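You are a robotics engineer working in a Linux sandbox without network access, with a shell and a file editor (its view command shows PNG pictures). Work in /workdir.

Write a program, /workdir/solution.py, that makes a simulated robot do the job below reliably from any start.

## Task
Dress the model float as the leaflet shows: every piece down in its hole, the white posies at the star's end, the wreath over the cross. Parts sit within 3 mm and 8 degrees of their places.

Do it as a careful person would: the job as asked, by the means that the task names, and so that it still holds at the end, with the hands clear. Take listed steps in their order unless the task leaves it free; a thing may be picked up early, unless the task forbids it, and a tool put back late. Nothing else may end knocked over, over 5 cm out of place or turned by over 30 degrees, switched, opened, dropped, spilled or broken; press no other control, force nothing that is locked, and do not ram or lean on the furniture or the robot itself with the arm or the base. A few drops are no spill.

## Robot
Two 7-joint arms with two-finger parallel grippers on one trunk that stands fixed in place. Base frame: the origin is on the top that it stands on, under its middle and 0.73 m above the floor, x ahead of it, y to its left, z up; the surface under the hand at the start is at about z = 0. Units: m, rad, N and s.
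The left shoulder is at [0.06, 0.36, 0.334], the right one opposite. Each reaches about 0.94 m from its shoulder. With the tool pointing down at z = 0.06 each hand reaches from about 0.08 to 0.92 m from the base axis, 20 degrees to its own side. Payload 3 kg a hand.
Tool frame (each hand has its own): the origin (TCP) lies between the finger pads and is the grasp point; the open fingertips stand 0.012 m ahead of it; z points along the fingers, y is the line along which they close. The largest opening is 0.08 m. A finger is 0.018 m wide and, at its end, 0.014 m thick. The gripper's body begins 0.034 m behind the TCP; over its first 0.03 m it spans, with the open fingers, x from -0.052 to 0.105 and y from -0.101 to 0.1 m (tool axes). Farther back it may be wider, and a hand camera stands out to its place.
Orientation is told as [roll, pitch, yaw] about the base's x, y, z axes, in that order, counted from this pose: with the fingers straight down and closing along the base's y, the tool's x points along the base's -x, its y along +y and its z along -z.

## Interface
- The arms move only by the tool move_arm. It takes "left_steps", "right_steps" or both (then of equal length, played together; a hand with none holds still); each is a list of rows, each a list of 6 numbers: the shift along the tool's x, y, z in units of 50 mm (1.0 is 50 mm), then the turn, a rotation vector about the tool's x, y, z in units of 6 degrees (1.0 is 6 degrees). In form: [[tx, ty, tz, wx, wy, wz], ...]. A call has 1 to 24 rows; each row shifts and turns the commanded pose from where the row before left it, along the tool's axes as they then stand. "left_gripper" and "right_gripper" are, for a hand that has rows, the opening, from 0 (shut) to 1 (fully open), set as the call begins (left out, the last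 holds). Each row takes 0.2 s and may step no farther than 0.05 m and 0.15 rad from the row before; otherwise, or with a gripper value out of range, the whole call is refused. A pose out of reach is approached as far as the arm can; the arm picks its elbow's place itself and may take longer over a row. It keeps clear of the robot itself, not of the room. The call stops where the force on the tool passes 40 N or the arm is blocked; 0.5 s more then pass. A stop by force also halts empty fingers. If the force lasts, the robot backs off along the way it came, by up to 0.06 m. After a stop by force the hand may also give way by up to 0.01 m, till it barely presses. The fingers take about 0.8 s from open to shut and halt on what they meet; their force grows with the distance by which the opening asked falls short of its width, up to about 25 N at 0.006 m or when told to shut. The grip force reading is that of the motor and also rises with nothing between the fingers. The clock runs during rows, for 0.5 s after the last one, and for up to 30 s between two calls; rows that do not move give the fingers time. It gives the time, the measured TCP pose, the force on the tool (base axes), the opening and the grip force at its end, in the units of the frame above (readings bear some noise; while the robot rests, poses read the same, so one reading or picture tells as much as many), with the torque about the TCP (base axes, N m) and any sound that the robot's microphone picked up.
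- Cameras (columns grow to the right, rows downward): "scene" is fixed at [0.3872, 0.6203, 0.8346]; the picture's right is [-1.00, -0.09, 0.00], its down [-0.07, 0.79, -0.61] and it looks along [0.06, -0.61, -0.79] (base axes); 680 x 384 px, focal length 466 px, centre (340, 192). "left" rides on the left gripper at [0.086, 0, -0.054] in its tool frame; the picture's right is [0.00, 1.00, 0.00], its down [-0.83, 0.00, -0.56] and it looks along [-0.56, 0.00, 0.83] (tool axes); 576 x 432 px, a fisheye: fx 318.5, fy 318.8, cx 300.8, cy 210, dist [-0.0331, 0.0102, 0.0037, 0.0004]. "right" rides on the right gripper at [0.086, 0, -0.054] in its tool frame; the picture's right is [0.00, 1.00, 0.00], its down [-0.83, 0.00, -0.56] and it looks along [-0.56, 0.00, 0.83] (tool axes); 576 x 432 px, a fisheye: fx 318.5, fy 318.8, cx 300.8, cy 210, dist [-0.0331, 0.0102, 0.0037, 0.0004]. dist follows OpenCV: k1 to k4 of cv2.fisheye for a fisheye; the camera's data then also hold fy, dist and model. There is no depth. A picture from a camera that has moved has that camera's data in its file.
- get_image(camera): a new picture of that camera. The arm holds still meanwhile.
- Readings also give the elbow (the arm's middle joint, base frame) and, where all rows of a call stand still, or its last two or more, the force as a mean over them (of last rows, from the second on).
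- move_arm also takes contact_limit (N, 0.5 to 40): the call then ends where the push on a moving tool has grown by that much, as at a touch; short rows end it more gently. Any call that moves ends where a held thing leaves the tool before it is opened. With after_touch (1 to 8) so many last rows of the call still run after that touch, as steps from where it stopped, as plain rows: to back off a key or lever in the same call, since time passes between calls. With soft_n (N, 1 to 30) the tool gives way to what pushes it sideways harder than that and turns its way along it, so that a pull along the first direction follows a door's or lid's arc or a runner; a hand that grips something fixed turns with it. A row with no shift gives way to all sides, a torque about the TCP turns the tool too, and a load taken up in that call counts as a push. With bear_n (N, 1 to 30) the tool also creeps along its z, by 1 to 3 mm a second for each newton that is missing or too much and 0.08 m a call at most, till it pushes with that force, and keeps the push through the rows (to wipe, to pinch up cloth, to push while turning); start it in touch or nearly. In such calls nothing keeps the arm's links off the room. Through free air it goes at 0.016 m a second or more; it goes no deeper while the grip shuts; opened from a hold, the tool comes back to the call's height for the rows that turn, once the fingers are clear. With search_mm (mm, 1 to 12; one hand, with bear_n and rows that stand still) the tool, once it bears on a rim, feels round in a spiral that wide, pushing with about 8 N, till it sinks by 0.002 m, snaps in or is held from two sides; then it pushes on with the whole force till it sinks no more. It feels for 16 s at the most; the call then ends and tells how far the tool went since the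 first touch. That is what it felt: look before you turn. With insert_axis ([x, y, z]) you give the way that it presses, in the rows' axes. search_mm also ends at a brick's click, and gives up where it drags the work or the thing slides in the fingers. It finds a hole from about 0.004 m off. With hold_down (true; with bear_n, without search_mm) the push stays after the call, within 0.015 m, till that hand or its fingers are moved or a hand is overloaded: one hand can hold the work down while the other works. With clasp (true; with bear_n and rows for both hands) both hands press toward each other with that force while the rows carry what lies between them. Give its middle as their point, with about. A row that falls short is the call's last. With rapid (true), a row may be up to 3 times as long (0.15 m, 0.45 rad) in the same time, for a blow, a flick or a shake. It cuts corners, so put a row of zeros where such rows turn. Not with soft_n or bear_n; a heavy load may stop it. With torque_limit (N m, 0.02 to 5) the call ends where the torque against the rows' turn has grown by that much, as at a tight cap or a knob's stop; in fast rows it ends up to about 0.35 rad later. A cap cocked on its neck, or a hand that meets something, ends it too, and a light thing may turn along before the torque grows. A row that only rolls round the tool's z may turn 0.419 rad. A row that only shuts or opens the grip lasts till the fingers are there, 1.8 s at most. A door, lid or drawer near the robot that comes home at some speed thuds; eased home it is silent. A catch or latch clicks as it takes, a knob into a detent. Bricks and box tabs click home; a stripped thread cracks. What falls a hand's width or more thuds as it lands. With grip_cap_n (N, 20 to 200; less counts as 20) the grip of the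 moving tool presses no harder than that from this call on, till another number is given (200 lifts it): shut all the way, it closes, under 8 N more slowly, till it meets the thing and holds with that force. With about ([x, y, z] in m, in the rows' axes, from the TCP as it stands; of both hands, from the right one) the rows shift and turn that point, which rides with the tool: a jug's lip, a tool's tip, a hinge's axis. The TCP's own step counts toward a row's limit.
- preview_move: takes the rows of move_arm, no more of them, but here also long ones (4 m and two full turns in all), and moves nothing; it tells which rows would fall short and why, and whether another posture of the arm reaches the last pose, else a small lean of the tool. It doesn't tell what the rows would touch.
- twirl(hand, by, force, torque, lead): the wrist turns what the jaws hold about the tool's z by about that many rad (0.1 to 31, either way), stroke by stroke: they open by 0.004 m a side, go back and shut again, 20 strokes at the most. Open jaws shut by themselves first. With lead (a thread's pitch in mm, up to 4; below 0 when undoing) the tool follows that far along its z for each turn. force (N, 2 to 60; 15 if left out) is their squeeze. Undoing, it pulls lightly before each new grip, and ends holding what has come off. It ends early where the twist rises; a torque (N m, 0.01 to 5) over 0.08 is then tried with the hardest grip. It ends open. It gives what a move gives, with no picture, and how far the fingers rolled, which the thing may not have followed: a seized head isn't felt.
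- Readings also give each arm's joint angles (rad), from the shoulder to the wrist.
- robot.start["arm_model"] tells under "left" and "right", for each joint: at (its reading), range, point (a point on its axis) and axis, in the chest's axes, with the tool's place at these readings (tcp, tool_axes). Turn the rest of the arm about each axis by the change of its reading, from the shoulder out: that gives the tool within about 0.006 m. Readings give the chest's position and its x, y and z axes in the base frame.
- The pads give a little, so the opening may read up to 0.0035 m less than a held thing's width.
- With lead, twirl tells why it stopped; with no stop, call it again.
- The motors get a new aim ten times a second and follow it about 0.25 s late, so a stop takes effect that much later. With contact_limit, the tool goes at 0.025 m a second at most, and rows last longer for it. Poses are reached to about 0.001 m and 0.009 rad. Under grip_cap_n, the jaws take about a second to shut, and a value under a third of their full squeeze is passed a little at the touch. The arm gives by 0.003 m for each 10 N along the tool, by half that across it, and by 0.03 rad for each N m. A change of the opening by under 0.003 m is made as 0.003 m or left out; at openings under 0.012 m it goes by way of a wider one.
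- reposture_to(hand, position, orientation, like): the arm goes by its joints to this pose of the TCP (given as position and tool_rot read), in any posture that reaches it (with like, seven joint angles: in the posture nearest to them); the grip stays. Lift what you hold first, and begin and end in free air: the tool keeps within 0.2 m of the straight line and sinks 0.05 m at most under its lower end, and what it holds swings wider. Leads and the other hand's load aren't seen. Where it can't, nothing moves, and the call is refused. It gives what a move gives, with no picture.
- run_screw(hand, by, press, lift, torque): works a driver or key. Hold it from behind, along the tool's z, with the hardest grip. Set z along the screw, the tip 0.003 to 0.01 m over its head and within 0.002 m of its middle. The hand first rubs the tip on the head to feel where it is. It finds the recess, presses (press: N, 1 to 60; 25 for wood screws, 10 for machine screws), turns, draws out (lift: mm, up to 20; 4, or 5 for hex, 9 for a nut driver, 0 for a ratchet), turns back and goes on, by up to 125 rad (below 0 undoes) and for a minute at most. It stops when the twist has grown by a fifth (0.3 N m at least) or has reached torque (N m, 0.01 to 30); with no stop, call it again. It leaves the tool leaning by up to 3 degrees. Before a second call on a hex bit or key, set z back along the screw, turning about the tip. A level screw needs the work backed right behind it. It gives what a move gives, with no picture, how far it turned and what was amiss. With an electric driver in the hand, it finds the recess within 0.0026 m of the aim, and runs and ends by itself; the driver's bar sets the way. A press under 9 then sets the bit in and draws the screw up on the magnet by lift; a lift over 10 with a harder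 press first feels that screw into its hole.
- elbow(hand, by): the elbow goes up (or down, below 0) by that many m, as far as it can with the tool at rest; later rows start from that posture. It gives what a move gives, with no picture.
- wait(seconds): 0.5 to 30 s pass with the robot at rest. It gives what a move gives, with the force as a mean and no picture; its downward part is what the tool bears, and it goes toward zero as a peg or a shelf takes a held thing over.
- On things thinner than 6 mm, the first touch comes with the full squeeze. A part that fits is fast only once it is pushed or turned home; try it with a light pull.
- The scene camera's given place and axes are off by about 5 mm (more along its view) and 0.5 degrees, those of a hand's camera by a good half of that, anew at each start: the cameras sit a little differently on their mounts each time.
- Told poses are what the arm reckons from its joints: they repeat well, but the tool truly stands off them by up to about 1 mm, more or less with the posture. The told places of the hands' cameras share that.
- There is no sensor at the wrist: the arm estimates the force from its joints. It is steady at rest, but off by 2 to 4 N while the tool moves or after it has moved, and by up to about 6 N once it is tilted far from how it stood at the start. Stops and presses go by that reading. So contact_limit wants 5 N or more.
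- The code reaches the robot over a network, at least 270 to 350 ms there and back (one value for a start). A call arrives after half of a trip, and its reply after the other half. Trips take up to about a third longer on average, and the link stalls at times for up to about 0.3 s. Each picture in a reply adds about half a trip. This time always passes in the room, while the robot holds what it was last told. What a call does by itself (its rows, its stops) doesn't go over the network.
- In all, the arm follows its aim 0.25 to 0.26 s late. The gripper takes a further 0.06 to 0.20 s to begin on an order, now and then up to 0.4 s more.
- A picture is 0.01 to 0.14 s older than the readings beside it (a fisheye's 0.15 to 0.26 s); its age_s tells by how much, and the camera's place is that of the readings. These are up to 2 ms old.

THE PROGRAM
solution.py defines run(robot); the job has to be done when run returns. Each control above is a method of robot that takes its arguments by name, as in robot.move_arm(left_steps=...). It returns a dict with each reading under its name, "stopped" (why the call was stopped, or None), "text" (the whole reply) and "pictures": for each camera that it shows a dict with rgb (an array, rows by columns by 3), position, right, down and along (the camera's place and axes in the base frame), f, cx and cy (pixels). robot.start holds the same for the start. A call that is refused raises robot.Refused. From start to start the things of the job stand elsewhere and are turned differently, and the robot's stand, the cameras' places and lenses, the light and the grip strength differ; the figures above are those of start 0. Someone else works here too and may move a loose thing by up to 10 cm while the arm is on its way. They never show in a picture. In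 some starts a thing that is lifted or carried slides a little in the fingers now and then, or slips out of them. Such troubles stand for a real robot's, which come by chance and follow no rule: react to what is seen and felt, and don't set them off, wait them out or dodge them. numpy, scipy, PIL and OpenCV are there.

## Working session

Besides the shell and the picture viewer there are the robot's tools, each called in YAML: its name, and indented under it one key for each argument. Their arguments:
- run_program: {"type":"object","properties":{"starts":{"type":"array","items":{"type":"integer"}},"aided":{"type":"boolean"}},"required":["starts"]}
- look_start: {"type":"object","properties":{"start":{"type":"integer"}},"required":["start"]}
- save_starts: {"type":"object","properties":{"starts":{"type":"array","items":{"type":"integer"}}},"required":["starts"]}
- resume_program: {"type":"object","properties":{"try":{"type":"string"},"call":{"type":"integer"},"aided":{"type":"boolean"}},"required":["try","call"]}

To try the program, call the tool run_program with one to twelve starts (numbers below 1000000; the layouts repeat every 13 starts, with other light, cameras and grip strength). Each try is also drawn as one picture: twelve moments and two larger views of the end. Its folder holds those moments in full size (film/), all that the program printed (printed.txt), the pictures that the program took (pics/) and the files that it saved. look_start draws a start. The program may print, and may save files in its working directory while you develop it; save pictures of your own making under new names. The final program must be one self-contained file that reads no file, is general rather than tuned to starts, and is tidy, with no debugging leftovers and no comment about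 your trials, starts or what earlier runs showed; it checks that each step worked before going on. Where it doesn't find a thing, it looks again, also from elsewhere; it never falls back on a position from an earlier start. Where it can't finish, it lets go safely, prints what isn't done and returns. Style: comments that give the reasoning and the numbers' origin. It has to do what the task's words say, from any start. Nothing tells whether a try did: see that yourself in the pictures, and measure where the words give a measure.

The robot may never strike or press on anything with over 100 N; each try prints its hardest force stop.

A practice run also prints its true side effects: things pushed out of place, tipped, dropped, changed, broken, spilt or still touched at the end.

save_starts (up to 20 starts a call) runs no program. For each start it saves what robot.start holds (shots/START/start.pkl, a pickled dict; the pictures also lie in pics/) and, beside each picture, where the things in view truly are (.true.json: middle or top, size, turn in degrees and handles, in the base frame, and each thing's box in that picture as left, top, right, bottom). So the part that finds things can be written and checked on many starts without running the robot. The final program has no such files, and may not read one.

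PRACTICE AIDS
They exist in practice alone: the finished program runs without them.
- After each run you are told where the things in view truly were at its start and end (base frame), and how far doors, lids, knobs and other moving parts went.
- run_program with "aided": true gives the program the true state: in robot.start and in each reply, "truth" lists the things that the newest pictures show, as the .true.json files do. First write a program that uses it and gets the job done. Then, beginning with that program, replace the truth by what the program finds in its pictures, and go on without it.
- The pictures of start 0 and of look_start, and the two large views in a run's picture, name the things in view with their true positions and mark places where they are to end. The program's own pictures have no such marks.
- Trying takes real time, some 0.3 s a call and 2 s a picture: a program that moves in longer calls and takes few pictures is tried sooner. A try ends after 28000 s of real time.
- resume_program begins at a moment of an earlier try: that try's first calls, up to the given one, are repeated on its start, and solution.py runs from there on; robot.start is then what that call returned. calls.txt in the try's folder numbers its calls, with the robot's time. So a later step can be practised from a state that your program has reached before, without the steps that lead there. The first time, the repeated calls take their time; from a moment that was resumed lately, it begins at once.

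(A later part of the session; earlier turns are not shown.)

```bash
cd /workdir && cat src/70_job.py
```

```text
# ---------------------------------------------------------------- the job

# The sweep over the table: the spot that a camera looks at, its heading (degrees) and its lean (rad).
# Each part of the table shows in three pictures or more, and the headings differ enough to calibrate by.
SWEEP = {"right": [(0.66, -0.3, 45, 0), (0.7, -0.15, 0, 0.15), (0.55, -0.38, -45, 0),
                   (0.43, 0, -60, 0.1), (0.43, 0, 45, 0), (0.43, 0.02, 110, 0.3)],
         "left": [(0.3, 0.3, 0, 0.1), (0.45, 0.02, 45, 0), (0.43, 0, -45, 0),
                  (0.4, 0.02, -120, 0.2), (0.15, 0.17, -135, 0.25), (0.2, 0.2, -45, 0)]}
# How far a piece may be from where it was gripped (tool axes), and how far from a guess once it has slid.
# The pads hold it far more truly than one picture can tell its distance or its lean.
FIRM = np.array([1 * MM, 0.7 * MM, 0.1 * MM, 0.2 * DEG, 0.2 * DEG, 2 * DEG])
SLID = np.array([2.5 * MM, 0.7 * MM, 2.5 * MM, 1 * DEG, 5 * DEG, 2 * DEG])
THINNEST = 4 * MM  # the least opening that an 8 mm pin can read
PATIENCE = 8   # setbacks in a row before a step is put off
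ROUNDS = 2     # times that the steps are gone through


class Job:
    def __init__(self, robot):
        readings = dict(robot.start)
        self.arms = left, right = [Arm(robot, side, readings) for side in ("left", "right")]
        left.other, right.other = right, left
        self.scene, self.sure = None, False  # what lies where, and whether that still holds
        self.setbacks, self.tried = 0, []    # since the last success: their number, and the tool poses that the hand came down to

    # ------------------------------------------------------------ moving and looking

    def travel(self, arm, posture, heights, opening=None):
        """Take the arm to a posture; the fingers move only once they are up."""
        corners = find_path(arm, posture, heights)
        way = list(arm.forward(np.vstack([evenly(corners), posture]))[0])
        by_joints = np.abs(np.diff(corners, axis=0)).max() > 0.5
        if (by_joints or opening and opening > arm.width + 5 * MM) and not arm.is_at(way[0], 4 * MM):
            arm.expect_free(arm.follow([way.pop(0)]))
        if by_joints:
            for corner in corners[1:]:
                arm.turn_joints(corner)
            way = way[-1:]
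        if not arm.is_at(way[-1], 4 * MM) or opening is not None and abs(opening - arm.width) > 2 * MM:
            arm.expect_free(arm.follow(way, opening=opening))

    def park(self, arm, work, heights):
        """Have the arm wait at home while the other works at a pose. Its shoulder isn't turned with the other hand near it."""
        waiting = waiting_postures(arm, work[None])[0]
        if np.abs(waiting - arm.joints)[:6].max() > 0.4:
            if near_foot(arm, arm.other.tool):
                self.travel(arm.other, home(arm.other), heights)
            self.travel(arm, waiting, heights)

    def go(self, arm, goal, heights, opening=None, work=None):
        """Take the tool to the goal, in the posture that suits the pose where it will then work."""
        work = goal if work is None else work
        posture, spare = arm.solve(goal[None], reachable(arm, work[None], heights)[1])
        if spare[0] < 0:
            raise Hitch(f"the {arm.side} hand can't reach its aim")
        self.park(arm.other, work, heights)
        self.travel(arm, posture[0], heights, opening)

    def look(self, arm, expected=None):
        """A picture, in which the load is measured first: it may have slid."""
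        view = arm.look()
        if arm.load:
            self.find_load(arm, view, expected)
        view.robot_parts += [holder.held for holder in self.arms if holder.load]
        return view

    def look_at(self, arm, target, heading, lean=0.45, distance=0.2, heights=None):
        """Take the camera over a target; unless told otherwise, so high that a thing that was moved isn't hit."""
        scenery = None if heights is UNSEEN else self.scene.heights()
        heights, target = heights or self.scene.safe_heights(), np.asarray(target)
        self.go(arm, viewpoint(arm, target, heading, lean, distance, heights, scenery), heights,
                opening=None if arm.load else OPEN)
        return self.look(arm)

    def find_load(self, arm, view, expected):
        load, tool = arm.load, arm.tool
        if arm.width < THINNEST:
            arm.load = None
            raise Trouble(f"the {load.kind} has slipped out of the fingers")
        others = self.scene.around(arm.held, 0)
        best = Fit(load.model, tool @ load.gripped, [view], FIRM, tool, others, spreads=(5, 2.5, 1.5))
        if best.support < 0.65:
            # It slides between the pads and turns about the line that they close along.
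            slides = RANDOM.normal(size=(1500, 6)) * (7 * MM, 0, 11 * MM, 0, 12 * DEG, 0)
            poses = tool @ pose(slides[:, :3], rot(slides[:, 3:])) @ load.gripped
            backdrop = [Backdrop(view, self.scene.table, self.scene.things)]
            guesses = list(poses[np.argsort(-judge(backdrop, load.model, poses, every=2)[0])[:6]])
            guesses += [tool @ between(load.gripped, load.untouched, share) for share in (0, 0.5, 1)]
            guesses += [] if expected is None else [expected]
            slid = max((Fit(load.model, T, [view], SLID, tool, others, spreads=(6, 4, 2.5, 1.5)) for T in guesses),
                       key=lambda fit: fit.support)
            # A piece that hasn't slid may seem up to 3.5 mm off in such a loose fit.
            if slid.support > best.support + 0.1 and not sits_at(load.kind, slid.T, tool @ load.gripped, 3.5 * MM, 4 * DEG):
                best, load.gripped = slid, inv(tool) @ slid.T
        load.T, load.support = inv(tool) @ best.T, best.support

    # ------------------------------------------------------------ taking stock

    def survey(self):
        """Look over the whole table from above all that can stand on it, then nearer by for what is still missing."""
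        sweeps = {arm: [] for arm in self.arms}
        for arm in self.arms:
            if arm.width < THINNEST:
                arm.load = None
        for arm in self.arms:
            shift = RANDOM.uniform(-25, 25) if self.scene else 0  # a second sweep shouldn't miss what the first did
            for x, y, heading, lean in SWEEP[arm.side]:
                with contextlib.suppress(Hitch):
                    sweeps[arm].append(self.look_at(arm, (x, y, 0), (heading + shift) * DEG, lean, 0.39, UNSEEN))
            if len(sweeps[arm]) < 4:
                raise Trouble(f"the {arm.side} camera couldn't look over the table")
        views = [view for arm in self.arms for view in sweeps[arm]]
        untuned = [arm for arm in self.arms[::-1] if not arm.calibrated]
        for arm in untuned:
            arm.mount[:], arm.white[:] = np.eye(4), table_colour(sweeps[arm])
        scene = Scene(views, self.arms)
        for arm in untuned:
            calibrate(scene.float, sweeps[arm], arm.mount)
        backdrops = scene.take_stock(views, self.scene)
        self.scene = scene
        for arm in untuned:
            self.tune(arm, sweeps[arm])
        for place in scene.hiding_places(backdrops) if scene.lacks() else []:
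            if scene.lacks():
                with contextlib.suppress(Hitch):
                    self.search(place)
        self.sure = True

    def tune(self, arm, far_views):
        """Near views of the float tell a camera's shift on its mount from its turn; far ones alone can't."""
        scene, facing_in = self.scene, -arm.sign * 45 * DEG
        views = [self.look_at(arm, spot(scene.float.T, (0, 0, 0.09)), facing_in + turn * DEG, lean, 0.19, scene.heights())
                 for turn, lean in ((-90, 0.5), (0, 0.3), (90, 0.5))]
        calibrate(scene.float, far_views + views, arm.mount, scene.but(scene.float))
        for view in views:
            scene.confirm([view])
        arm.calibrated = True

    def search(self, place, guesses=()):
        """Look at a place from three sides for missing pieces, with the arm that is half stretched there."""
        scene = self.scene
        arm = min(self.arms, key=lambda arm: abs(np.linalg.norm((place - arm.points[0])[:2]) - 0.45) + bool(arm.load))
        out = place - arm.points[0]
        views = [self.look_at(arm, place, np.arctan2(out[1], out[0]) + turn * DEG, 0.35, 0.26) for turn in (-80, 0, 80)]
        scene.confirm(views)
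        scene.find_pieces([Backdrop(view, scene.table, scene.things) for view in views], guesses)

    def find_again(self, piece):
        """Find a piece that was let go of or pushed; it may have rolled on."""
        missing = self.scene.missing(piece.kind)
        self.search(piece.centre, [Thing(piece.kind, piece.model, piece.T, FREE)])
        if self.scene.missing(piece.kind) >= missing:
            raise Trouble(f"the {piece.kind} isn't where it was left")

    def measure(self, piece, views):
        """Find the piece and what stands near it as this hand's camera sees them."""
        scene = self.scene
        scene.confirm(views[-1:])
        for other in scene.loose:
            if other is not piece and np.linalg.norm(other.centre - piece.centre) < 0.16:
                fit = Fit(other.model, other.T, views, other.slack / 2, others=scene.around(other))
                if fit.count > 25 and fit.support > 0.55 and (other.slack is FLAT or len(views) > 2):
                    other.T = fit.T
        fit = scene.fit(piece, views[-1:] if piece.slack is FLAT else views, spreads=(6, 4, 2, 1.5))
        if fit.support < 0.35:
            raise Trouble(f"the {piece.kind} isn't where it was")

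    def inspect(self):
        """Whether every piece shows in its place, seen from the float's four sides. Those that don't are struck out."""
        scene, views = self.scene, []
        for arm in self.arms:
            for turn in (0, 90):
                views.append(self.look_at(arm, spot(scene.float.T, (0, 0, 0.12)), -arm.sign * (45 + turn) * DEG, 0.6, 0.3))
        scene.confirm(views)
        for place, piece in list(scene.seated.items()):
            fit = Fit(piece.model, piece.T, views, FREE / 2, others=scene.around(piece), spreads=(4, 2, 1.5))
            if fit.count > 30 and (fit.support < 0.35 or not sits_at(piece.kind, fit.T, piece.T, 3 * MM)):
                del scene.seated[place]
        return len(scene.seated) == len(PLACES)

    # ------------------------------------------------------------ taking a piece

    def best_first(self, moves):
        """Picks or pushes by their merit; those like one that led nowhere come later."""
        def merit(move):
            return move.merit - sum(0.5 + 2 * (angle(T[:3, 0], move.tool[:3, 0]) < 15 * DEG) for T in self.tried
                                    if np.linalg.norm((T - move.tool)[:3, 3]) < 0.02)
        return sorted(moves, key=merit, reverse=True)

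    def choose_pick(self, pieces, places, arms):
        """The best way to take one of the pieces that leads on to one of the places; else one to lay it down by."""
        scene, spare, seen = self.scene, [], set()
        for grips in (square_grips, askew_grips):
            picks = self.best_first([pick for piece in pieces for pick in list_picks(piece, scene.but(piece), arms, grips)])
            for pick in picks if places else []:
                load = pick.load
                like = (pick.arm, pick.site, *np.round(load.T[:3, 2], 1), round(load.T[2, 3] / (3 * MM)),
                        *np.round(load.T[:3, 0] * bool(TURNS[load.kind]), 1))
                if like not in seen and len(seen) < 40:
                    seen.add(like)
                    if (pick.site.role == "head" and self.choose_place(pick.arm, load, places)
                            or pick.site.role == "foot" and plan_handover(pick.arm, load, scene.safe_heights())):
                        return pick
            spare += picks
            if any(pick.margin > 3 * MM for pick in spare):
                break
        for pick in spare:  # only a hand that stands across the piece by 40 degrees can lean far enough to lay it flat
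            pick.merit += 4 * min(angle(pick.tool[:3, 2], -pick.piece.T[:3, 2]), 45 * DEG)
        return next(iter(self.best_first(spare)), None)

    def choose_push(self, piece, arms):
        if piece.T[2, 2] > 0.99 and piece.T[2, 3] > 0.015:  # it stands in a hole
            return None
        return next(iter(self.best_first(list_pushes(piece, self.scene.but(piece), arms, self.scene.table))), None)

    def choose_clearing(self, piece):
        """A pick or a push that takes a neighbour out of the hand's way to the piece."""
        scene = self.scene
        fixed, neighbours = [*scene.fixtures, *scene.seated.values()], [other for other in scene.loose if other is not piece]
        picks = [pick for grips in (square_grips, askew_grips) for pick in list_picks(piece, fixed, self.arms, grips)]
        crowds = sorted((in_the_way(pick, neighbours) for pick in self.best_first(picks)[:60]), key=len)
        for other in dict.fromkeys(other for crowd in crowds for other in crowd):
            if move := self.choose_pick([other], [], self.arms) or self.choose_push(other, self.arms):
                return move
        return None

    def hover(self, move, choose):
        """Measure a piece from near by, choose the move anew and bring the hand over its start. Gives that move, or None."""
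        arm, piece, scene = move.arm, move.piece, self.scene
        self.tried.append(move.tool)
        # One view places a piece that rests on a known level; a leaning one needs views from several sides.
        views = [self.look_at(arm, piece.centre, heading_of(move.tool) + turn * DEG)
                 for turn in ((0,) if piece.slack is FLAT else (-70, 70, 0))]
        self.measure(piece, views)
        for _ in range(3):
            self.tried.pop()
            if not (move := choose()):
                raise Hitch(f"seen from near by, the {piece.kind} can't be got at")
            self.tried.append(move.tool)
            self.go(arm, clear_above(move.start, None, scene.heights(), 0.03), scene.heights(), move.opening, move.tool)
            before, point = piece.T, spot(inv(piece.T), move.tool[:3, 3])
            views.append(self.look(arm))
            self.measure(piece, views)
            shift = spot(piece.T - before, point)
            if np.linalg.norm(shift) < 2 * MM:
                break
        move.tool = shifted(move.tool, shift)
        return move

    def take(self, pick, places):
        arm, piece = pick.arm, pick.piece
        pick = self.hover(pick, lambda: self.choose_pick([piece], places, [arm]))
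        if not arm.feel_to([pick.start, pick.tool]):
            arm.withdraw(ahead(arm.tool, -0.01))
            raise Trouble(f"the hand met something on its way to the {piece.kind}")
        self.close_on(arm, piece, pick.site, pick.opening)
        self.scene.loose.remove(piece)
        arm.withdraw(raised(arm.tool, 0.03))
        self.look(arm)

    def close_on(self, arm, piece, site, opening):
        arm.grip(0)
        # The pads give by up to 3.5 mm; a piece that is gripped askew may turn square only once it is lifted.
        if not site.width - 6 * MM < arm.width < max(site.width + 5 * MM, opening - 4 * MM):
            arm.grip(opening)
            arm.withdraw(ahead(arm.tool, -RUN_IN))
            raise Trouble(f"the fingers didn't close on the {piece.kind} as they should")
        arm.load = Load(piece, arm.tool, site, opening)

    def push(self, push):
        arm, piece = push.arm, push.piece
        push = self.hover(push, lambda: self.choose_push(piece, [arm]))
        if not arm.feel_to([push.tool]):
            arm.withdraw(raised(arm.tool, 0.02))
            raise Trouble(f"the hand met something on its way down to the {piece.kind}")
        arm.feel_to([shifted(push.tool, push.stroke)])
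        piece.T = shifted(piece.T, (arm.tool - push.tool)[:3, 3] * (1, 1, 0))
        back = shifted(arm.tool, -4 * MM * unit(push.stroke))
        arm.follow([back, raised(back, 0.03)], step=0.006, preview=False)
        self.scene.loose.remove(piece)
        self.find_again(piece)

    def lay_down(self, arm):
        scene, load = self.scene, arm.load
        tool = plan_rest(arm, load, scene.things, scene.table)
        scene.confirm([self.look_at(arm, spot(tool @ load.T, load.model.centre), heading_of(tool))])
        tool = plan_rest(arm, load, scene.things, scene.table)  # it may have slid on the way
        self.go(arm, clear_above(tool, load, scene.heights(), 0.02), scene.heights(), work=tool)
        arm.feel_to([tool])
        piece, arm.load = arm.held, None
        arm.grip(max(load.opening, arm.width + 2 * FINGER_GAP))
        arm.withdraw(raised(arm.tool, 0.04))
        self.find_again(piece)

    def hand_over(self, giver, give, take):
        """The other hand takes the piece by its head, from where its own camera sees it."""
        taker, load, site, heights = giver.other, giver.load, SITES[giver.load.kind][0], self.scene.safe_heights()
        planned, grip = load.T, inv(give @ load.T) @ take
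        self.go(giver, give, heights)
        self.look(giver)
        if not sits_at(load.kind, load.T, planned, 2.5 * MM):
            return  # it has slid, so the meeting is planned anew
        piece, views = giver.held, []
        self.travel(taker, taker.solve(ahead(piece.T @ grip, -0.09)[None], taker.solve(take[None])[0])[0][0], heights, site.opening)
        try:
            for back in (0.035, 0):
                views.append(taker.look())
                fit = Fit(piece.model, giver.held.T, views, np.array([2.5 * MM] * 3 + [2 * DEG] * 3), spreads=(6, 4, 2, 1.5))
                if fit.support < 0.35:
                    raise Hitch(f"the {load.kind} isn't where the {giver.side} hand should hold it")
                piece.T = fit.T if TURNS[load.kind] else turned_like(fit.T, piece.T, 0)
                if not taker.feel_to([ahead(piece.T @ grip, -back)]):
                    raise Hitch("the hands met")
            self.close_on(taker, piece, site, site.opening)
        except Trouble:
            taker.withdraw(ahead(take, -0.1), step=0.02)
            self.look(giver)
            raise
        giver.load = None
        giver.grip(load.opening + 4 * MM)
        giver.withdraw(ahead(giver.tool, -0.08), step=0.02)
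        self.look(taker)

    # ------------------------------------------------------------ putting it in

    def choose_place(self, arm, load, places):
        """The first of the places that the load can be put into, and the tool's pose for that."""
        scene = self.scene
        for place in places:
            if place.kind == load.kind:
                goal = scene.goal(place)
                tool = plan_place(arm, load, goal, spot_map(scene.things, goal[:3, 3]), scene.heights())
                if tool is not None:
                    return place, tool
        return None

    def measure_goal(self, place, view):
        """Where the piece is to end as this camera sees it; what carries it stands a little loose in its own hole."""
        scene = self.scene
        scene.confirm([view])
        if not place.on:
            return scene.goal(place)
        carrier = scene.seated[place.on]
        play = np.array([MM, MM, 1e-6, 1 * DEG, 1 * DEG, 3 * DEG])
        fit = Fit(carrier.model, carrier.T, [view], play, carrier.T, scene.around(carrier), spreads=(4, 2, 1.5))
        return (fit.T if fit.support > 0.4 else carrier.T) @ inv(place.on.T) @ place.T

    def seat(self, arm, place, tool):
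        scene, load = self.scene, arm.load
        scene.confirm([self.look_at(arm, scene.goal(place)[:3, 3], heading_of(tool))])
        if not (choice := self.choose_place(arm, load, [place])):
            return
        goal, tool = scene.goal(place), choice[1]
        near = spot_map(scene.things, goal[:3, 3])
        depth = -near.room(carry(goal, load.model.cloud), MM).min()  # how far it has to go in
        # A square peg that didn't go in is tried turned a little, one way and then the other.
        twist = flat_pose(0, 0, 0, bool(TURNS[load.kind]) * (0, 0, 3, -3, 6, -6)[load.misses % 6] * DEG)
        self.go(arm, clear_above(tool, load, scene.heights(), depth + 0.02), scene.heights(), work=tool)
        for lift in (depth + 4 * MM, -2 * MM):
            goal = turned_like(self.measure_goal(place, self.look(arm)), arm.held.T, TURNS[load.kind])
            tool = goal @ twist @ inv(load.T)
            if not clearance(near, raised(tool, 6 * MM)[None], load.opening)[0]:
                return  # it has slid, so the way in is planned anew
            arm.feel_to([raised(tool, max(depth + 4 * MM, arm.tool[2, 3] - tool[2, 3])), raised(tool, lift)], step=0.02 if lift > 0 else 0.004)
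        if arm.tool[2, 3] - tool[2, 3] > 5 * MM:  # on the rim it would stand 12 mm high
            arm.feel_for_hole()
        self.look(arm, expected=goal)
        if not sits_at(load.kind, arm.held.T @ inv(twist), goal, 5.5 * MM, 8 * DEG):
            arm.withdraw(raised(arm.tool, depth + 0.02))
            load.misses += 1
            raise Hitch(f"the {load.kind} doesn't go into its place")
        arm.load = None
        arm.grip(load.opening)
        arm.withdraw(raised(arm.tool, 0.05), step=0.0125)
        view = self.look(arm)
        piece = Thing(load.kind, load.model, goal, SETTLED * (1, 1, 1, 1, 1, 4))
        fit = scene.fit(piece, [view], spreads=(4, 2, 1.5))
        if fit.support < 0.35 or not sits_at(load.kind, piece.T, goal, 3 * MM):
            raise Trouble(f"the {load.kind} didn't stay in its place")
        scene.seat(place)

    # ------------------------------------------------------------ the whole

    def due(self, step):
        """The step's open places that can be filled; after three setbacks another one comes first."""
        seated = self.scene.seated
        places = [place for place in PLACES if place.step == step and place not in seated and (not place.on or place.on in seated)]
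        turn = self.setbacks // 3 % max(len(places), 1)
        return places[turn:] + places[:turn]

    def advance(self, places):
        """Do the next thing toward filling one of the places."""
        scene = self.scene
        if arm := next((arm for arm in self.arms if arm.load), None):
            wanted = arm.load.support > 0.4 and arm.load.misses < 6 and any(place.kind == arm.load.kind for place in places)
            if wanted and (choice := self.choose_place(arm, arm.load, places)):
                self.seat(arm, *choice)
            elif wanted and (meetings := plan_handover(arm, arm.load, scene.safe_heights())):
                self.hand_over(arm, *meetings[RANDOM.integers(len(meetings)) if self.setbacks else 0])
            else:
                self.lay_down(arm)
            return
        pieces = [piece for piece in scene.loose if any(piece.kind == place.kind for place in places)]
        if not pieces:
            raise Trouble(f"no {places[0].kind} is to be seen")
        move = self.choose_pick(pieces, places, self.arms)
        for piece in pieces:
            move = move or self.choose_push(piece, self.arms) or self.choose_clearing(piece)
        if isinstance(move, Pick):
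            self.take(move, places if move.piece in pieces else [])
        elif move:
            self.push(move)
        else:
            self.search(pieces[0].centre)
            raise Hitch(f"the {pieces[0].kind} can't be got at")

    def fill(self, step):
        """Fill the places of one step of the leaflet. After a trouble, and after every fourth hitch, the table is surveyed anew."""
        self.setbacks, self.tried, moves = 0, [], 0
        while self.setbacks < PATIENCE and moves < 3 * PATIENCE:
            try:
                if not self.sure:
                    self.survey()
                if not (places := self.due(step)):
                    return
                self.advance(places)
                moves += 1
                if len(self.due(step)) < len(places):
                    self.setbacks, self.tried, moves = 0, [], 0
            except Trouble as trouble:
                print(f"Setback: {trouble}.")
                self.setbacks += 1
                self.sure = self.sure and isinstance(trouble, Hitch) and self.setbacks % 4 > 0

    def run(self):
        for _ in range(ROUNDS):
            for step in sorted({place.step for place in PLACES}):
                self.fill(step)
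            with contextlib.suppress(Trouble):
                if self.scene and self.inspect():
                    break
            self.sure = False
        for arm in self.arms:
            with contextlib.suppress(Trouble):
                if arm.load:
                    self.lay_down(arm)
            with contextlib.suppress(Trouble):
                self.park(arm, arm.other.tool, UNSEEN)
        left_open = [place.kind for place in PLACES if not self.scene or place not in self.scene.seated]
        print("Not in place: " + ", ".join(left_open) + "." if left_open else "The float is dressed.")


def run(robot):
    Job(robot).run()
```

```bash
cd /workdir && cat src/48_scene.py src/50_arms.py
```

```text
# ---------------------------------------------------------------- what lies where

class Trouble(Exception):
    """A step didn't go as planned; the message says how. Things may not be where they were seen."""


class Hitch(Trouble):
    """A trouble that left everything where it was."""


class Place:
    """Where a piece is to end, in the float's frame, its step in the leaflet, and the place that carries it."""

    def __init__(self, step, kind, xy, z, on=None):
        self.step, self.kind, self.T, self.on = step, kind, pose(np.array([*xy, z]) * MM), on


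def leaflet_order():
    mound = Place(1, "mound", (0, 0), TIER)
    sticks = [Place(2, "candlestick", xy, TIER) for xy in STICK_HOLES]
    cross = Place(6, "cross", (0, 0), TIER + 21, on=mound)  # its foot goes 22 mm into the mound
    return [mound, Place(1, "knocker", SLOT, DECK), *sticks,
            *(Place(3, "white posy" if y < 0 else "pink posy", (x, y), DECK) for x, y in POSY_HOLES),
            *(Place(4, "lantern", xy, DECK) for xy in LANTERN_HOLES),
            *(Place(5, "taper", xy, TIER + 41, on=stick) for xy, stick in zip(STICK_HOLES, sticks)),
            cross, Place(7, "wreath", (0, 0), TIER + 21 + 92, on=cross)]  # it rests on the crossbar


PLACES = leaflet_order()
# How far a thing may be from where it was seen before: about the error of a view from far off.
SETTLED = np.array([2 * MM, 2 * MM, 1e-6, 1e-6, 1e-6, 1 * DEG])


def overlap(piece, thing):
    """How deep a piece, but for its pin, reaches into another thing."""
    body = piece.model.skin[piece.model.skin[:, 2] > 0]
    return -thing.model.distance(carry(inv(thing.T) @ piece.T, body)).min()


def sits_at(kind, T, goal, within, lean=6 * DEG):
    """Whether a piece at T is within so many metres of the goal, and turned like it; the task allows 8 degrees."""
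    miss = inv(turned_like(goal, T, TURNS[kind])) @ T
    return np.linalg.norm(miss[:3, 3]) < within and np.linalg.norm(turn_of(miss[:3, :3])) < lean


class Scene:
    """Everything on the table, as last seen. It begins with the table and the float."""

    def __init__(self, views, arms):
        self.arms, self.stand = arms, Thing("stand", STAND, np.eye(4))
        self.boards, self.leaflet, self.loose, self.seated = [], None, [], {}
        self.table = Table([Backdrop(view) for view in views])
        self.float = find_fixture([Backdrop(view, self.table, [self.stand]) for view in views[::2]], "float", FLOAT)
        if self.float is None:
            raise Trouble("the float isn't to be seen")

    @property
    def fixtures(self):
        return [thing for thing in (self.stand, self.float, self.leaflet, *self.boards) if thing]

    @property
    def things(self):
        return [*self.fixtures, *self.seated.values(), *self.loose]

    def but(self, thing):
        return [other for other in self.things if other is not thing]

    def around(self, thing, reach=0.12):
        """The other things that could hide a part of this one."""
        return [other for other in self.but(thing)
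                if np.linalg.norm(other.centre - thing.centre) < other.model.radius + thing.model.radius + reach]

    def heights(self):
        return table_map(self.things)

    def safe_heights(self):
        """The heights that hold even if a thing has been moved by 10 cm since it was seen."""
        return table_map([]).at_least(self.heights().widened(0.1))

    def missing(self, kind):
        known = self.things + [arm.load for arm in self.arms if arm.load]
        return sum(place.kind == kind for place in PLACES) - sum(thing.kind == kind for thing in known)

    def lacks(self):
        return any(self.missing(kind) > 0 for kind in MODELS)

    def goal(self, place):
        return self.float.T @ place.T

    def seat(self, place):
        """Note a place as filled. What carries it must be there, too."""
        self.seated[place] = Thing(place.kind, MODELS[place.kind], self.goal(place))
        if place.on:
            self.seat(place.on)

    def could_hold_piece(self, points):
        free = (self.table.inside_by(points) > 5 * MM) & (points[:, 2] > 0) & (points[:, 2] < TALLEST)
        for thing in self.fixtures:
            free &= thing.model.distance(carry(inv(thing.T), points)) > (0 if thing.kind in ("float", "board") else 0.012)
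        return free

    def level(self, xy):
        """The height of the face under a place."""
        return max([0.0] + [thing.model.tops(thing.T, xy[None, :2])[0] for thing in (self.float, *self.boards)])

    def fit(self, thing, views, **options):
        fit = Fit(thing.model, thing.T, views, thing.slack, others=self.around(thing), **options)
        thing.T, thing.support = fit.T, fit.support
        return fit

    def confirm(self, views):
        """Measure the float and the boards anew, as far as they show; what is stuck in them goes along."""
        for thing in (self.float, *self.boards):
            fit = Fit(thing.model, thing.T, views, SETTLED, others=self.around(thing), spreads=(5, 2.5, 1.2))
            if fit.count < 40:
                continue
            if fit.weakest < 0.3 or np.linalg.norm((fit.T - thing.T)[:3, 3]) > 8 * MM:
                raise Trouble(f"the {thing.kind} isn't where it was")
            for piece in (*self.seated.values(), *self.loose):
                if thing.model.distance(spot(inv(thing.T) @ piece.T, (0, 0, -5 * MM))) < 0 and piece.T[2, 2] > 0.99:
                    piece.T = fit.T @ inv(thing.T) @ piece.T
            thing.T = fit.T
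        for place, piece in self.seated.items():
            piece.T = self.goal(place)

    def take_stock(self, views, earlier):
        """Find all the rest. From an earlier scene come the float's heading and the places that were filled."""
        backdrops = [Backdrop(view, self.table, self.fixtures) for view in views]
        ends = [self.float.T, self.float.T @ flat_pose(0, 0, 0, np.pi)]
        if earlier:
            self.float.T = max(ends, key=lambda T: T[:3, 0] @ earlier.float.T[:3, 0])
        else:  # only the star's end has a slot; the other one is bare deck
            slot = np.array([(x, SLOT[1] + y, DECK) for x in (-6, -3, 0, 3, 6) for y in (-1.5, 1.5)]) * MM
            self.float.T = min(ends, key=lambda T: sum(b.likelihood_at(carry(T, slot), "deck") for b in backdrops))
        for _ in range(2):
            if board := find_fixture(backdrops, "board", BOARD):
                self.fit(board, views, spreads=(8, 6, 4, 2, 1))
                self.boards.append(board)
                for backdrop in backdrops:
                    backdrop.paint(board)
        self.leaflet = find_fixture(backdrops, "leaflet", LEAFLET)
        backdrops = [b.with_things([self.leaflet] if self.leaflet else []) for b in backdrops]
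        self.keep_seated(earlier.seated if earlier else [], backdrops)
        backdrops = [b.with_things(self.seated.values()) for b in backdrops]
        self.find_pieces(backdrops, [Thing(p.kind, p.model, p.T, p.slack) for p in earlier.loose] if earlier else [])
        return backdrops

    def keep_seated(self, places, backdrops):
        """Take these places as filled, but for those where the pictures clearly show no such piece."""
        pieces = {place: Thing(place.kind, MODELS[place.kind], self.goal(place)) for place in places}
        bare = [b.with_things(pieces.values()) for b in backdrops]
        for hidden, backdrop in zip(bare, backdrops):
            hidden.known = backdrop.known
        for place, piece in pieces.items():
            _, mean, views = np.ravel(judge(bare, piece.model, piece.T[None]))
            if mean > 0.5 or views < 1:
                self.seat(place)

    def possible(self, guess):
        """Whether a piece can lie so: over the table, resting on something, and not sunk in anything."""
        lowest, around = carry(guess.T, guess.model.corners)[:, 2].min(), self.around(guess, 0)
        deepest = max([overlap(guess, other) for other in around], default=-1)
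        return (self.could_hold_piece(guess.centre[None])[0] and lowest > -6 * MM
                and (lowest < 6 * MM or deepest > -6 * MM) and deepest < 5 * MM)

    def rate(self, guess, backdrops):
        """How well a guess at a piece matches in colour and outline once it is fitted."""
        self.fit(guess, [b.view for b in backdrops])
        total, mean, views = np.ravel(judge(backdrops, guess.model, guess.T[None]))
        # With three more freedoms a leaning pose always matches a little better.
        return (mean > 1 and views > 1.2 and self.possible(guess)) * total * guess.support * (1 if guess.slack is FLAT else 0.85)

    def find_pieces(self, backdrops, guesses=()):
        """Add the missing pieces that the views show: first the guesses and those in holes, then those anywhere."""
        guesses = [*guesses, *(Thing(p.kind, MODELS[p.kind], self.goal(p)) for p in PLACES if p not in self.seated)]
        for board, hole in itertools.product(self.boards, BOARD_HOLES):
            guesses += [Thing(kind, model, board.T @ pose(np.array([*hole, BOARD_TOP]) * MM)) for kind, model in MODELS.items()]
        self.accept([(guess, facing(backdrops, guess.centre, 5)) for guess in guesses], backdrops, 1.5, 0.5)
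        for least in (1.7, 1.0):
            guesses = []
            for material, kinds in TELLTALES.items():
                kinds = [kind for kind in kinds if self.missing(kind) > 0]
                for seed in unexplained(backdrops, material, self.could_hold_piece) if kinds else []:
                    seeing = facing(backdrops, seed, 5)
                    guesses += [(guess, seeing) for kind in kinds
                                for guess in guesses_around(seeing, kind, material, seed, self.level(seed)) if self.possible(guess)]
            self.accept(guesses, backdrops, least, 0.33)
        for piece, place in itertools.product(list(self.loose), PLACES):
            if piece.kind == place.kind and sits_at(place.kind, piece.T, self.goal(place), 4 * MM):
                self.loose.remove(piece)
                self.seat(place)

    def hiding_places(self, backdrops):
        """Where a missing piece is likeliest: where its colours show unexplained, then where the table showed least."""
        places = [seed for material, kinds in TELLTALES.items() if any(self.missing(kind) > 0 for kind in kinds)
                  for seed in unexplained(backdrops, material, self.could_hold_piece)]
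        cells = np.mgrid[-0.1:0.95:0.02, -0.7:0.7:0.02, 0:1].reshape(3, -1).T
        cells[:, 2] = 0.012 - table_map(self.fixtures).room(cells, 0)
        cells = cells[self.could_hold_piece(cells) & (cells[:, 2] < 0.15) & (self.table.inside_by(cells) > 0.03)]
        seen = sum(b.gain_at(cells, 0, 0)[1] for b in backdrops) + RANDOM.uniform(0, 2, len(cells))
        # Pieces that fall come to rest near the float and the boards as a rule.
        seen += 10 * table_map([self.float, *self.boards]).apart(cells, 0.01)
        places = places[:3] + list(cells[np.argsort(seen)])
        kept = []
        while places and len(kept) < 6:
            kept.append(places[0])
            places = [place for place in places if np.linalg.norm(place - kept[-1]) > 0.12]
        return kept

    def accept(self, guesses, backdrops, least_gain, least_support):
        """Take the clearest guess against its rivals, let it explain its pixels away, and go on with the next."""
        while guesses := self.ranked(guesses, least_gain):
            leader, seeing = guesses[0]
            rivals = [guess for guess, _ in guesses if np.linalg.norm(guess.centre - leader.centre) < 0.025]
            guesses = [pair for pair in guesses if pair[0] not in rivals]
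            best, best_rate = None, 0
            for count, guess in enumerate(rivals[:30]):
                # A true pose has over 0.6 of its outline on edges as a rule; a false one that has the right colours, 0.4.
                if count >= 4 and best and best.support > 0.6:
                    break
                rate = self.rate(guess, seeing)
                if rate > best_rate and guess.support > least_support:
                    best, best_rate = guess, rate
            if best:
                if best.kind == "wreath" and best.T[2, 2] < 0:  # both its faces are alike
                    best.T = best.T @ pose(2 * best.model.centre, rot((np.pi, 0, 0)))
                self.loose.append(best)
                for backdrop in backdrops:
                    backdrop.paint(best)

    def ranked(self, guesses, least):
        """The guesses that are still open and explain enough, the best first and each only once."""
        scored, kept = [], []
        for guess, seeing in guesses:
            if self.missing(guess.kind) > 0 and all(np.linalg.norm(guess.centre - p.centre) > 0.012 for p in self.loose):
                total, mean, _ = np.ravel(judge(seeing, guess.model, guess.T[None]))
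                if mean > least:
                    scored.append((total / len(seeing) * (1 if guess.slack is FLAT else 0.8), guess, seeing))
        for _, guess, seeing in sorted(scored, key=lambda entry: -entry[0]):
            if not any(guess.kind == other.kind and guess.slack is other.slack and guess.T[:3, 2] @ other.T[:3, 2] > 0.97
                       and np.linalg.norm(guess.centre - other.centre) < 3 * MM
                       and not (TURNS[guess.kind] and abs(guess.T[:3, 0] @ other.T[:3, 0]) < 0.97) for other, _ in kept):
                kept.append((guess, seeing))
        return kept

# ---------------------------------------------------------------- arms

LINK = 0.058  # the radius of the arm's links and joints


class Arm:
    """One arm with its hand and camera. Both arms share `readings`, the newest reply."""

    # An elbow-up posture with the wrist in the middle of its range, and how much each joint is drawn to it.
    REST = np.array([0, 0, 0, 2.1, 0, 1.1, -0.785])
    PULL = np.array([0.1, 0.2, 0.5, 0.2, 0.5, 0.3, 0.0])

    def __init__(self, robot, side, readings):
        self.robot, self.side, self.readings = robot, side, readings
        self.sign = 1 if side == "left" else -1
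        model = robot.start["arm_model"][side]
        chest = pose(readings["chest position"], np.array(readings["chest axes"]).T)
        self.at, self.range = np.array(model["at"]), np.array(model["range"])
        self.points, self.axes = carry(chest, np.array(model["point"])), unit(np.array(model["axis"]) @ chest[:3, :3].T)
        self.tool_at = chest @ pose(model["tcp"], rot(turn_of(np.array(model["tool_axes"]).T)))
        self.mount = np.eye(4)    # how far the camera sits off its place
        self.calibrated = False
        self.white = np.ones(3)   # the table's colour in this camera
        self.load = None          # the piece in the fingers
        self.other = None

    def reading(self, name):
        return np.array(self.readings[f"{self.side}_{name}"])

    @property
    def tool(self):
        return pose(self.reading("position"), Rotation.from_euler("xyz", self.reading("tool_rot")).as_matrix() @ FINGERS_DOWN)

    @property
    def joints(self):
        return self.reading("joint angles")

    @property
    def width(self):
        return float(self.reading("width"))

    def forward(self, q):
        """For n postures: the tool's poses, and the points and directions of the joints' axes."""
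        R, t, points, axes = np.eye(3), np.zeros((len(q), 3)), [], []
        for point, axis, change in zip(self.points, self.axes, (q - self.at).T[:, :, None, None]):
            points.append(R @ point + t)
            axes.append(R @ axis + 0 * t)
            cross = np.cross(np.eye(3), axis)
            R = R @ (np.eye(3) + np.sin(change) * cross + (1 - np.cos(change)) * (cross @ cross))
            t = points[-1] - R @ point
        return pose(t, R) @ self.tool_at, np.stack(points, 1), np.stack(axes, 1)

    def solve(self, tools, near=None, swivel=0.0):
        """Postures for these tool poses, and how far each stays from a joint's end (below 0: out of reach).

        They are the nearest to the postures `near`, or else to the rest posture. `swivel` is
        the third joint's wanted reading in that, which lays the elbow over to one side.
        """
        rest = self.REST + np.eye(7)[2] * swivel
        if near is None:
            q = np.tile(rest, (len(tools), 1))
            q[:, 0] = self.turn_toward(spot(tools, (0, 0, -0.2))) - swivel
            q[:, 6] += self.twist(self.forward(q)[0], tools)
        else:
            q = np.array(np.broadcast_to(near, (len(tools), 7)))
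        low, high = self.range[:, 0] + 0.05, self.range[:, 1] - 0.05
        for left in range(30 if near is None else 14, -1, -1):
            now, points, axes = self.forward(q)
            # A radian counts as 0.3 m; the damping keeps the steps small near a stretched or folded arm.
            miss = np.hstack([tools[:, :3, 3] - now[:, :3, 3], 0.3 * turn_of(tools[:, :3, :3] @ np.swapaxes(now[:, :3, :3], 1, 2))])
            drawn = near is None and left > 6
            if left == 0 or not drawn and np.abs(miss).max(initial=0) < 0.05 * MM:
                break
            slopes = np.concatenate([np.cross(axes, now[:, None, :3, 3] - points), 0.3 * axes], 2)
            drift = (rest - q) * self.PULL * 0.3 * drawn
            wanted = miss - np.einsum("nij,ni->nj", slopes, drift)
            step = drift + (slopes @ np.linalg.solve(np.swapaxes(slopes, 1, 2) @ slopes + 5e-4 * np.eye(6), wanted[..., None]))[..., 0]
            q = q + step / np.maximum(1, np.abs(step).max(1) / 0.4)[:, None]
            q[:, :6] = np.clip(q[:, :6], low[:6], high[:6])
        if near is None:
            q[:, 6] = (q[:, 6] - self.REST[6] + np.pi) % (2 * np.pi) - np.pi + self.REST[6]
        spare = np.minimum(q - self.range[:, 0], self.range[:, 1] - q).min(1)
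        return q, np.where(np.linalg.norm(miss, axis=1) < 1.5 * MM, spare, -1.0)

    def turn_toward(self, points):
        """The first joint's reading at which the arm points at these places."""
        out = points - self.points[0]
        return np.arctan2(out[..., 1], out[..., 0]) * np.sign(self.axes[0, 2])

    def twist(self, now, tools):
        """The last joint's turn that best brings the tool's x axis round to where it is wanted."""
        x = np.einsum("nij,ni->nj", swing(now[:, :3, 2], tools[:, :3, 2]) @ now[:, :3, :3], tools[:, :3, 0])
        return np.arctan2(x[:, 1], x[:, 0]) * np.sign(self.axes[6] @ self.tool_at[:3, 2])

    def balls(self, q):
        """Centres of balls of radius LINK that cover the arm from the wrist back; the first seven lie below the elbow."""
        tools, p, a = self.forward(q)
        p, a = np.swapaxes(p, 0, 1), np.swapaxes(a, 0, 1)
        along = unit(a[4] * np.sum(a[4] * (p[4] - p[3]), -1, keepdims=True))  # the two arms count this joint opposite ways
        forearm = [p[4] - along * back + a[5] * side for back, side in ((0, 0), (0, 0.072), (0.08, 0.062), (0.16, 0.03), (0.23, 0), (0.3, 0))]
        knuckles = [p[joint] + a[joint] * side * half for joint, half in ((3, 0.055), (1, 0.07)) for side in (-1, 1)]
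        return np.stack([spot(tools, (0, 0, -0.22)), *forearm, *knuckles, *(p[1] + (p[2] - p[1]) * share for share in (0.3, 0.55, 0.8))], 1)

    def order(self, control, **arguments):
        try:
            self.readings.update(getattr(self.robot, control)(**arguments))
        except self.robot.Refused as refusal:
            raise Hitch(f"the {self.side} arm's order was refused: {refusal}")
        stopped = self.readings["stopped"]
        if stopped and self.load and "left the tool" in stopped:
            self.readings.update(self.robot.wait(seconds=1))  # the opening tells, once the fingers have shut
        return stopped

    def follow(self, goals, step=0.045, opening=None, preview=True, **options):
        """Move straight from goal to goal. Gives why the arm was stopped, or None.

        An arm that falls short strays from its way, so the rows are previewed first.
        """
        goals = list(goals)
        if opening is not None:
            options[self.side + "_gripper"] = float(np.clip(opening / OPEN, 0, 1))
        while goals:
            rows, at = [], self.tool  # a call's rows count from where the tool is
            while goals and len(rows) < 24:
                whole = inv(at) @ goals[0]
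                count = int(max(np.linalg.norm(whole[:3, 3]) / step, np.linalg.norm(turn_of(whole[:3, :3])) / 0.14)) + 1
                end = between(at, goals[0], 1 / count) if count > 1 else goals.pop(0)
                change, at = inv(at) @ end, end
                rows.append(np.r_[change[:3, 3] / (50 * MM), turn_of(change[:3, :3]) / (6 * DEG)].tolist())
            steps = {self.side + "_steps": rows}
            if preview and "short by" in self.robot.preview_move(**steps)["text"]:
                raise Hitch(f"the {self.side} hand can't get there from its posture")
            if stopped := self.order("move_arm", **steps, **options):
                return stopped
            if not self.is_at(at, 12 * MM):
                return "it has strayed from its way"
        return None

    def expect_free(self, stopped):
        if stopped:
            raise Trouble(f"the {self.side} hand didn't get to its aim: {stopped}")

    def is_at(self, goal, within):
        miss = inv(goal) @ self.tool
        return np.linalg.norm(miss[:3, 3]) < within and np.linalg.norm(turn_of(miss[:3, :3])) < within / 0.12

    def grip(self, opening):
        self.follow([self.tool], opening=opening, preview=False)

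    def withdraw(self, goal, step=0.006):
        """Go back the way that the hand came, slowly, so that a pin or a finger slides out without catching."""
        self.follow([goal], step, preview=False)

    def feel_to(self, goals, step=0.02):
        """Move through the goals till the hand touches something. 6 N is just over the force reading's drift."""
        self.follow(goals, step, contact_limit=6)
        return self.is_at(goals[-1], 3 * MM)

    def feel_for_hole(self):
        """Bear on a rim and feel round it in a spiral, straight down whichever way the hand leans."""
        self.order("move_arm", **{self.side + "_steps": [[0] * 6] * 3}, bear_n=8, search_mm=4,
                   insert_axis=(-UP @ self.tool[:3, :3]).tolist())

    def turn_joints(self, q):
        """Go to a posture with all joints turning evenly. Rows would let the elbow drift, so they are the second choice."""
        way = self.forward(np.linspace(self.joints, q, 17))[0]
        places = way[:, :3, 3]
        bulge = np.linalg.norm(places - np.linspace(places[0], places[-1], 17), axis=1).max()
        if bulge > 0.15 or places[:, 2].min() < places[[0, -1], 2].min() - 0.04:  # the robot allows 0.2 and 0.05
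            self.turn_joints((self.joints + q) / 2)
            self.turn_joints(q)
            return
        try:
            stopped = self.order("reposture_to", hand=self.side, position=places[-1].tolist(), like=q.tolist(),
                                 orientation=Rotation.from_matrix(way[-1, :3, :3] @ FINGERS_DOWN).as_euler("xyz").tolist())
        except Hitch:
            stopped = self.follow(way[1:])
        self.expect_free(stopped)

    def look(self):
        other_hand = Thing("hand", Model(gripper_solids(self.other.width), spacing=None), self.other.tool)
        self.readings.update(self.robot.get_image(camera=self.side))
        return View(self.readings["pictures"][self.side], self.mount, self.white, self.tool, self.width, [other_hand])

    @property
    def held(self):
        """The load in the base frame."""
        return Thing(self.load.kind, self.load.model, self.tool @ self.load.T)
```

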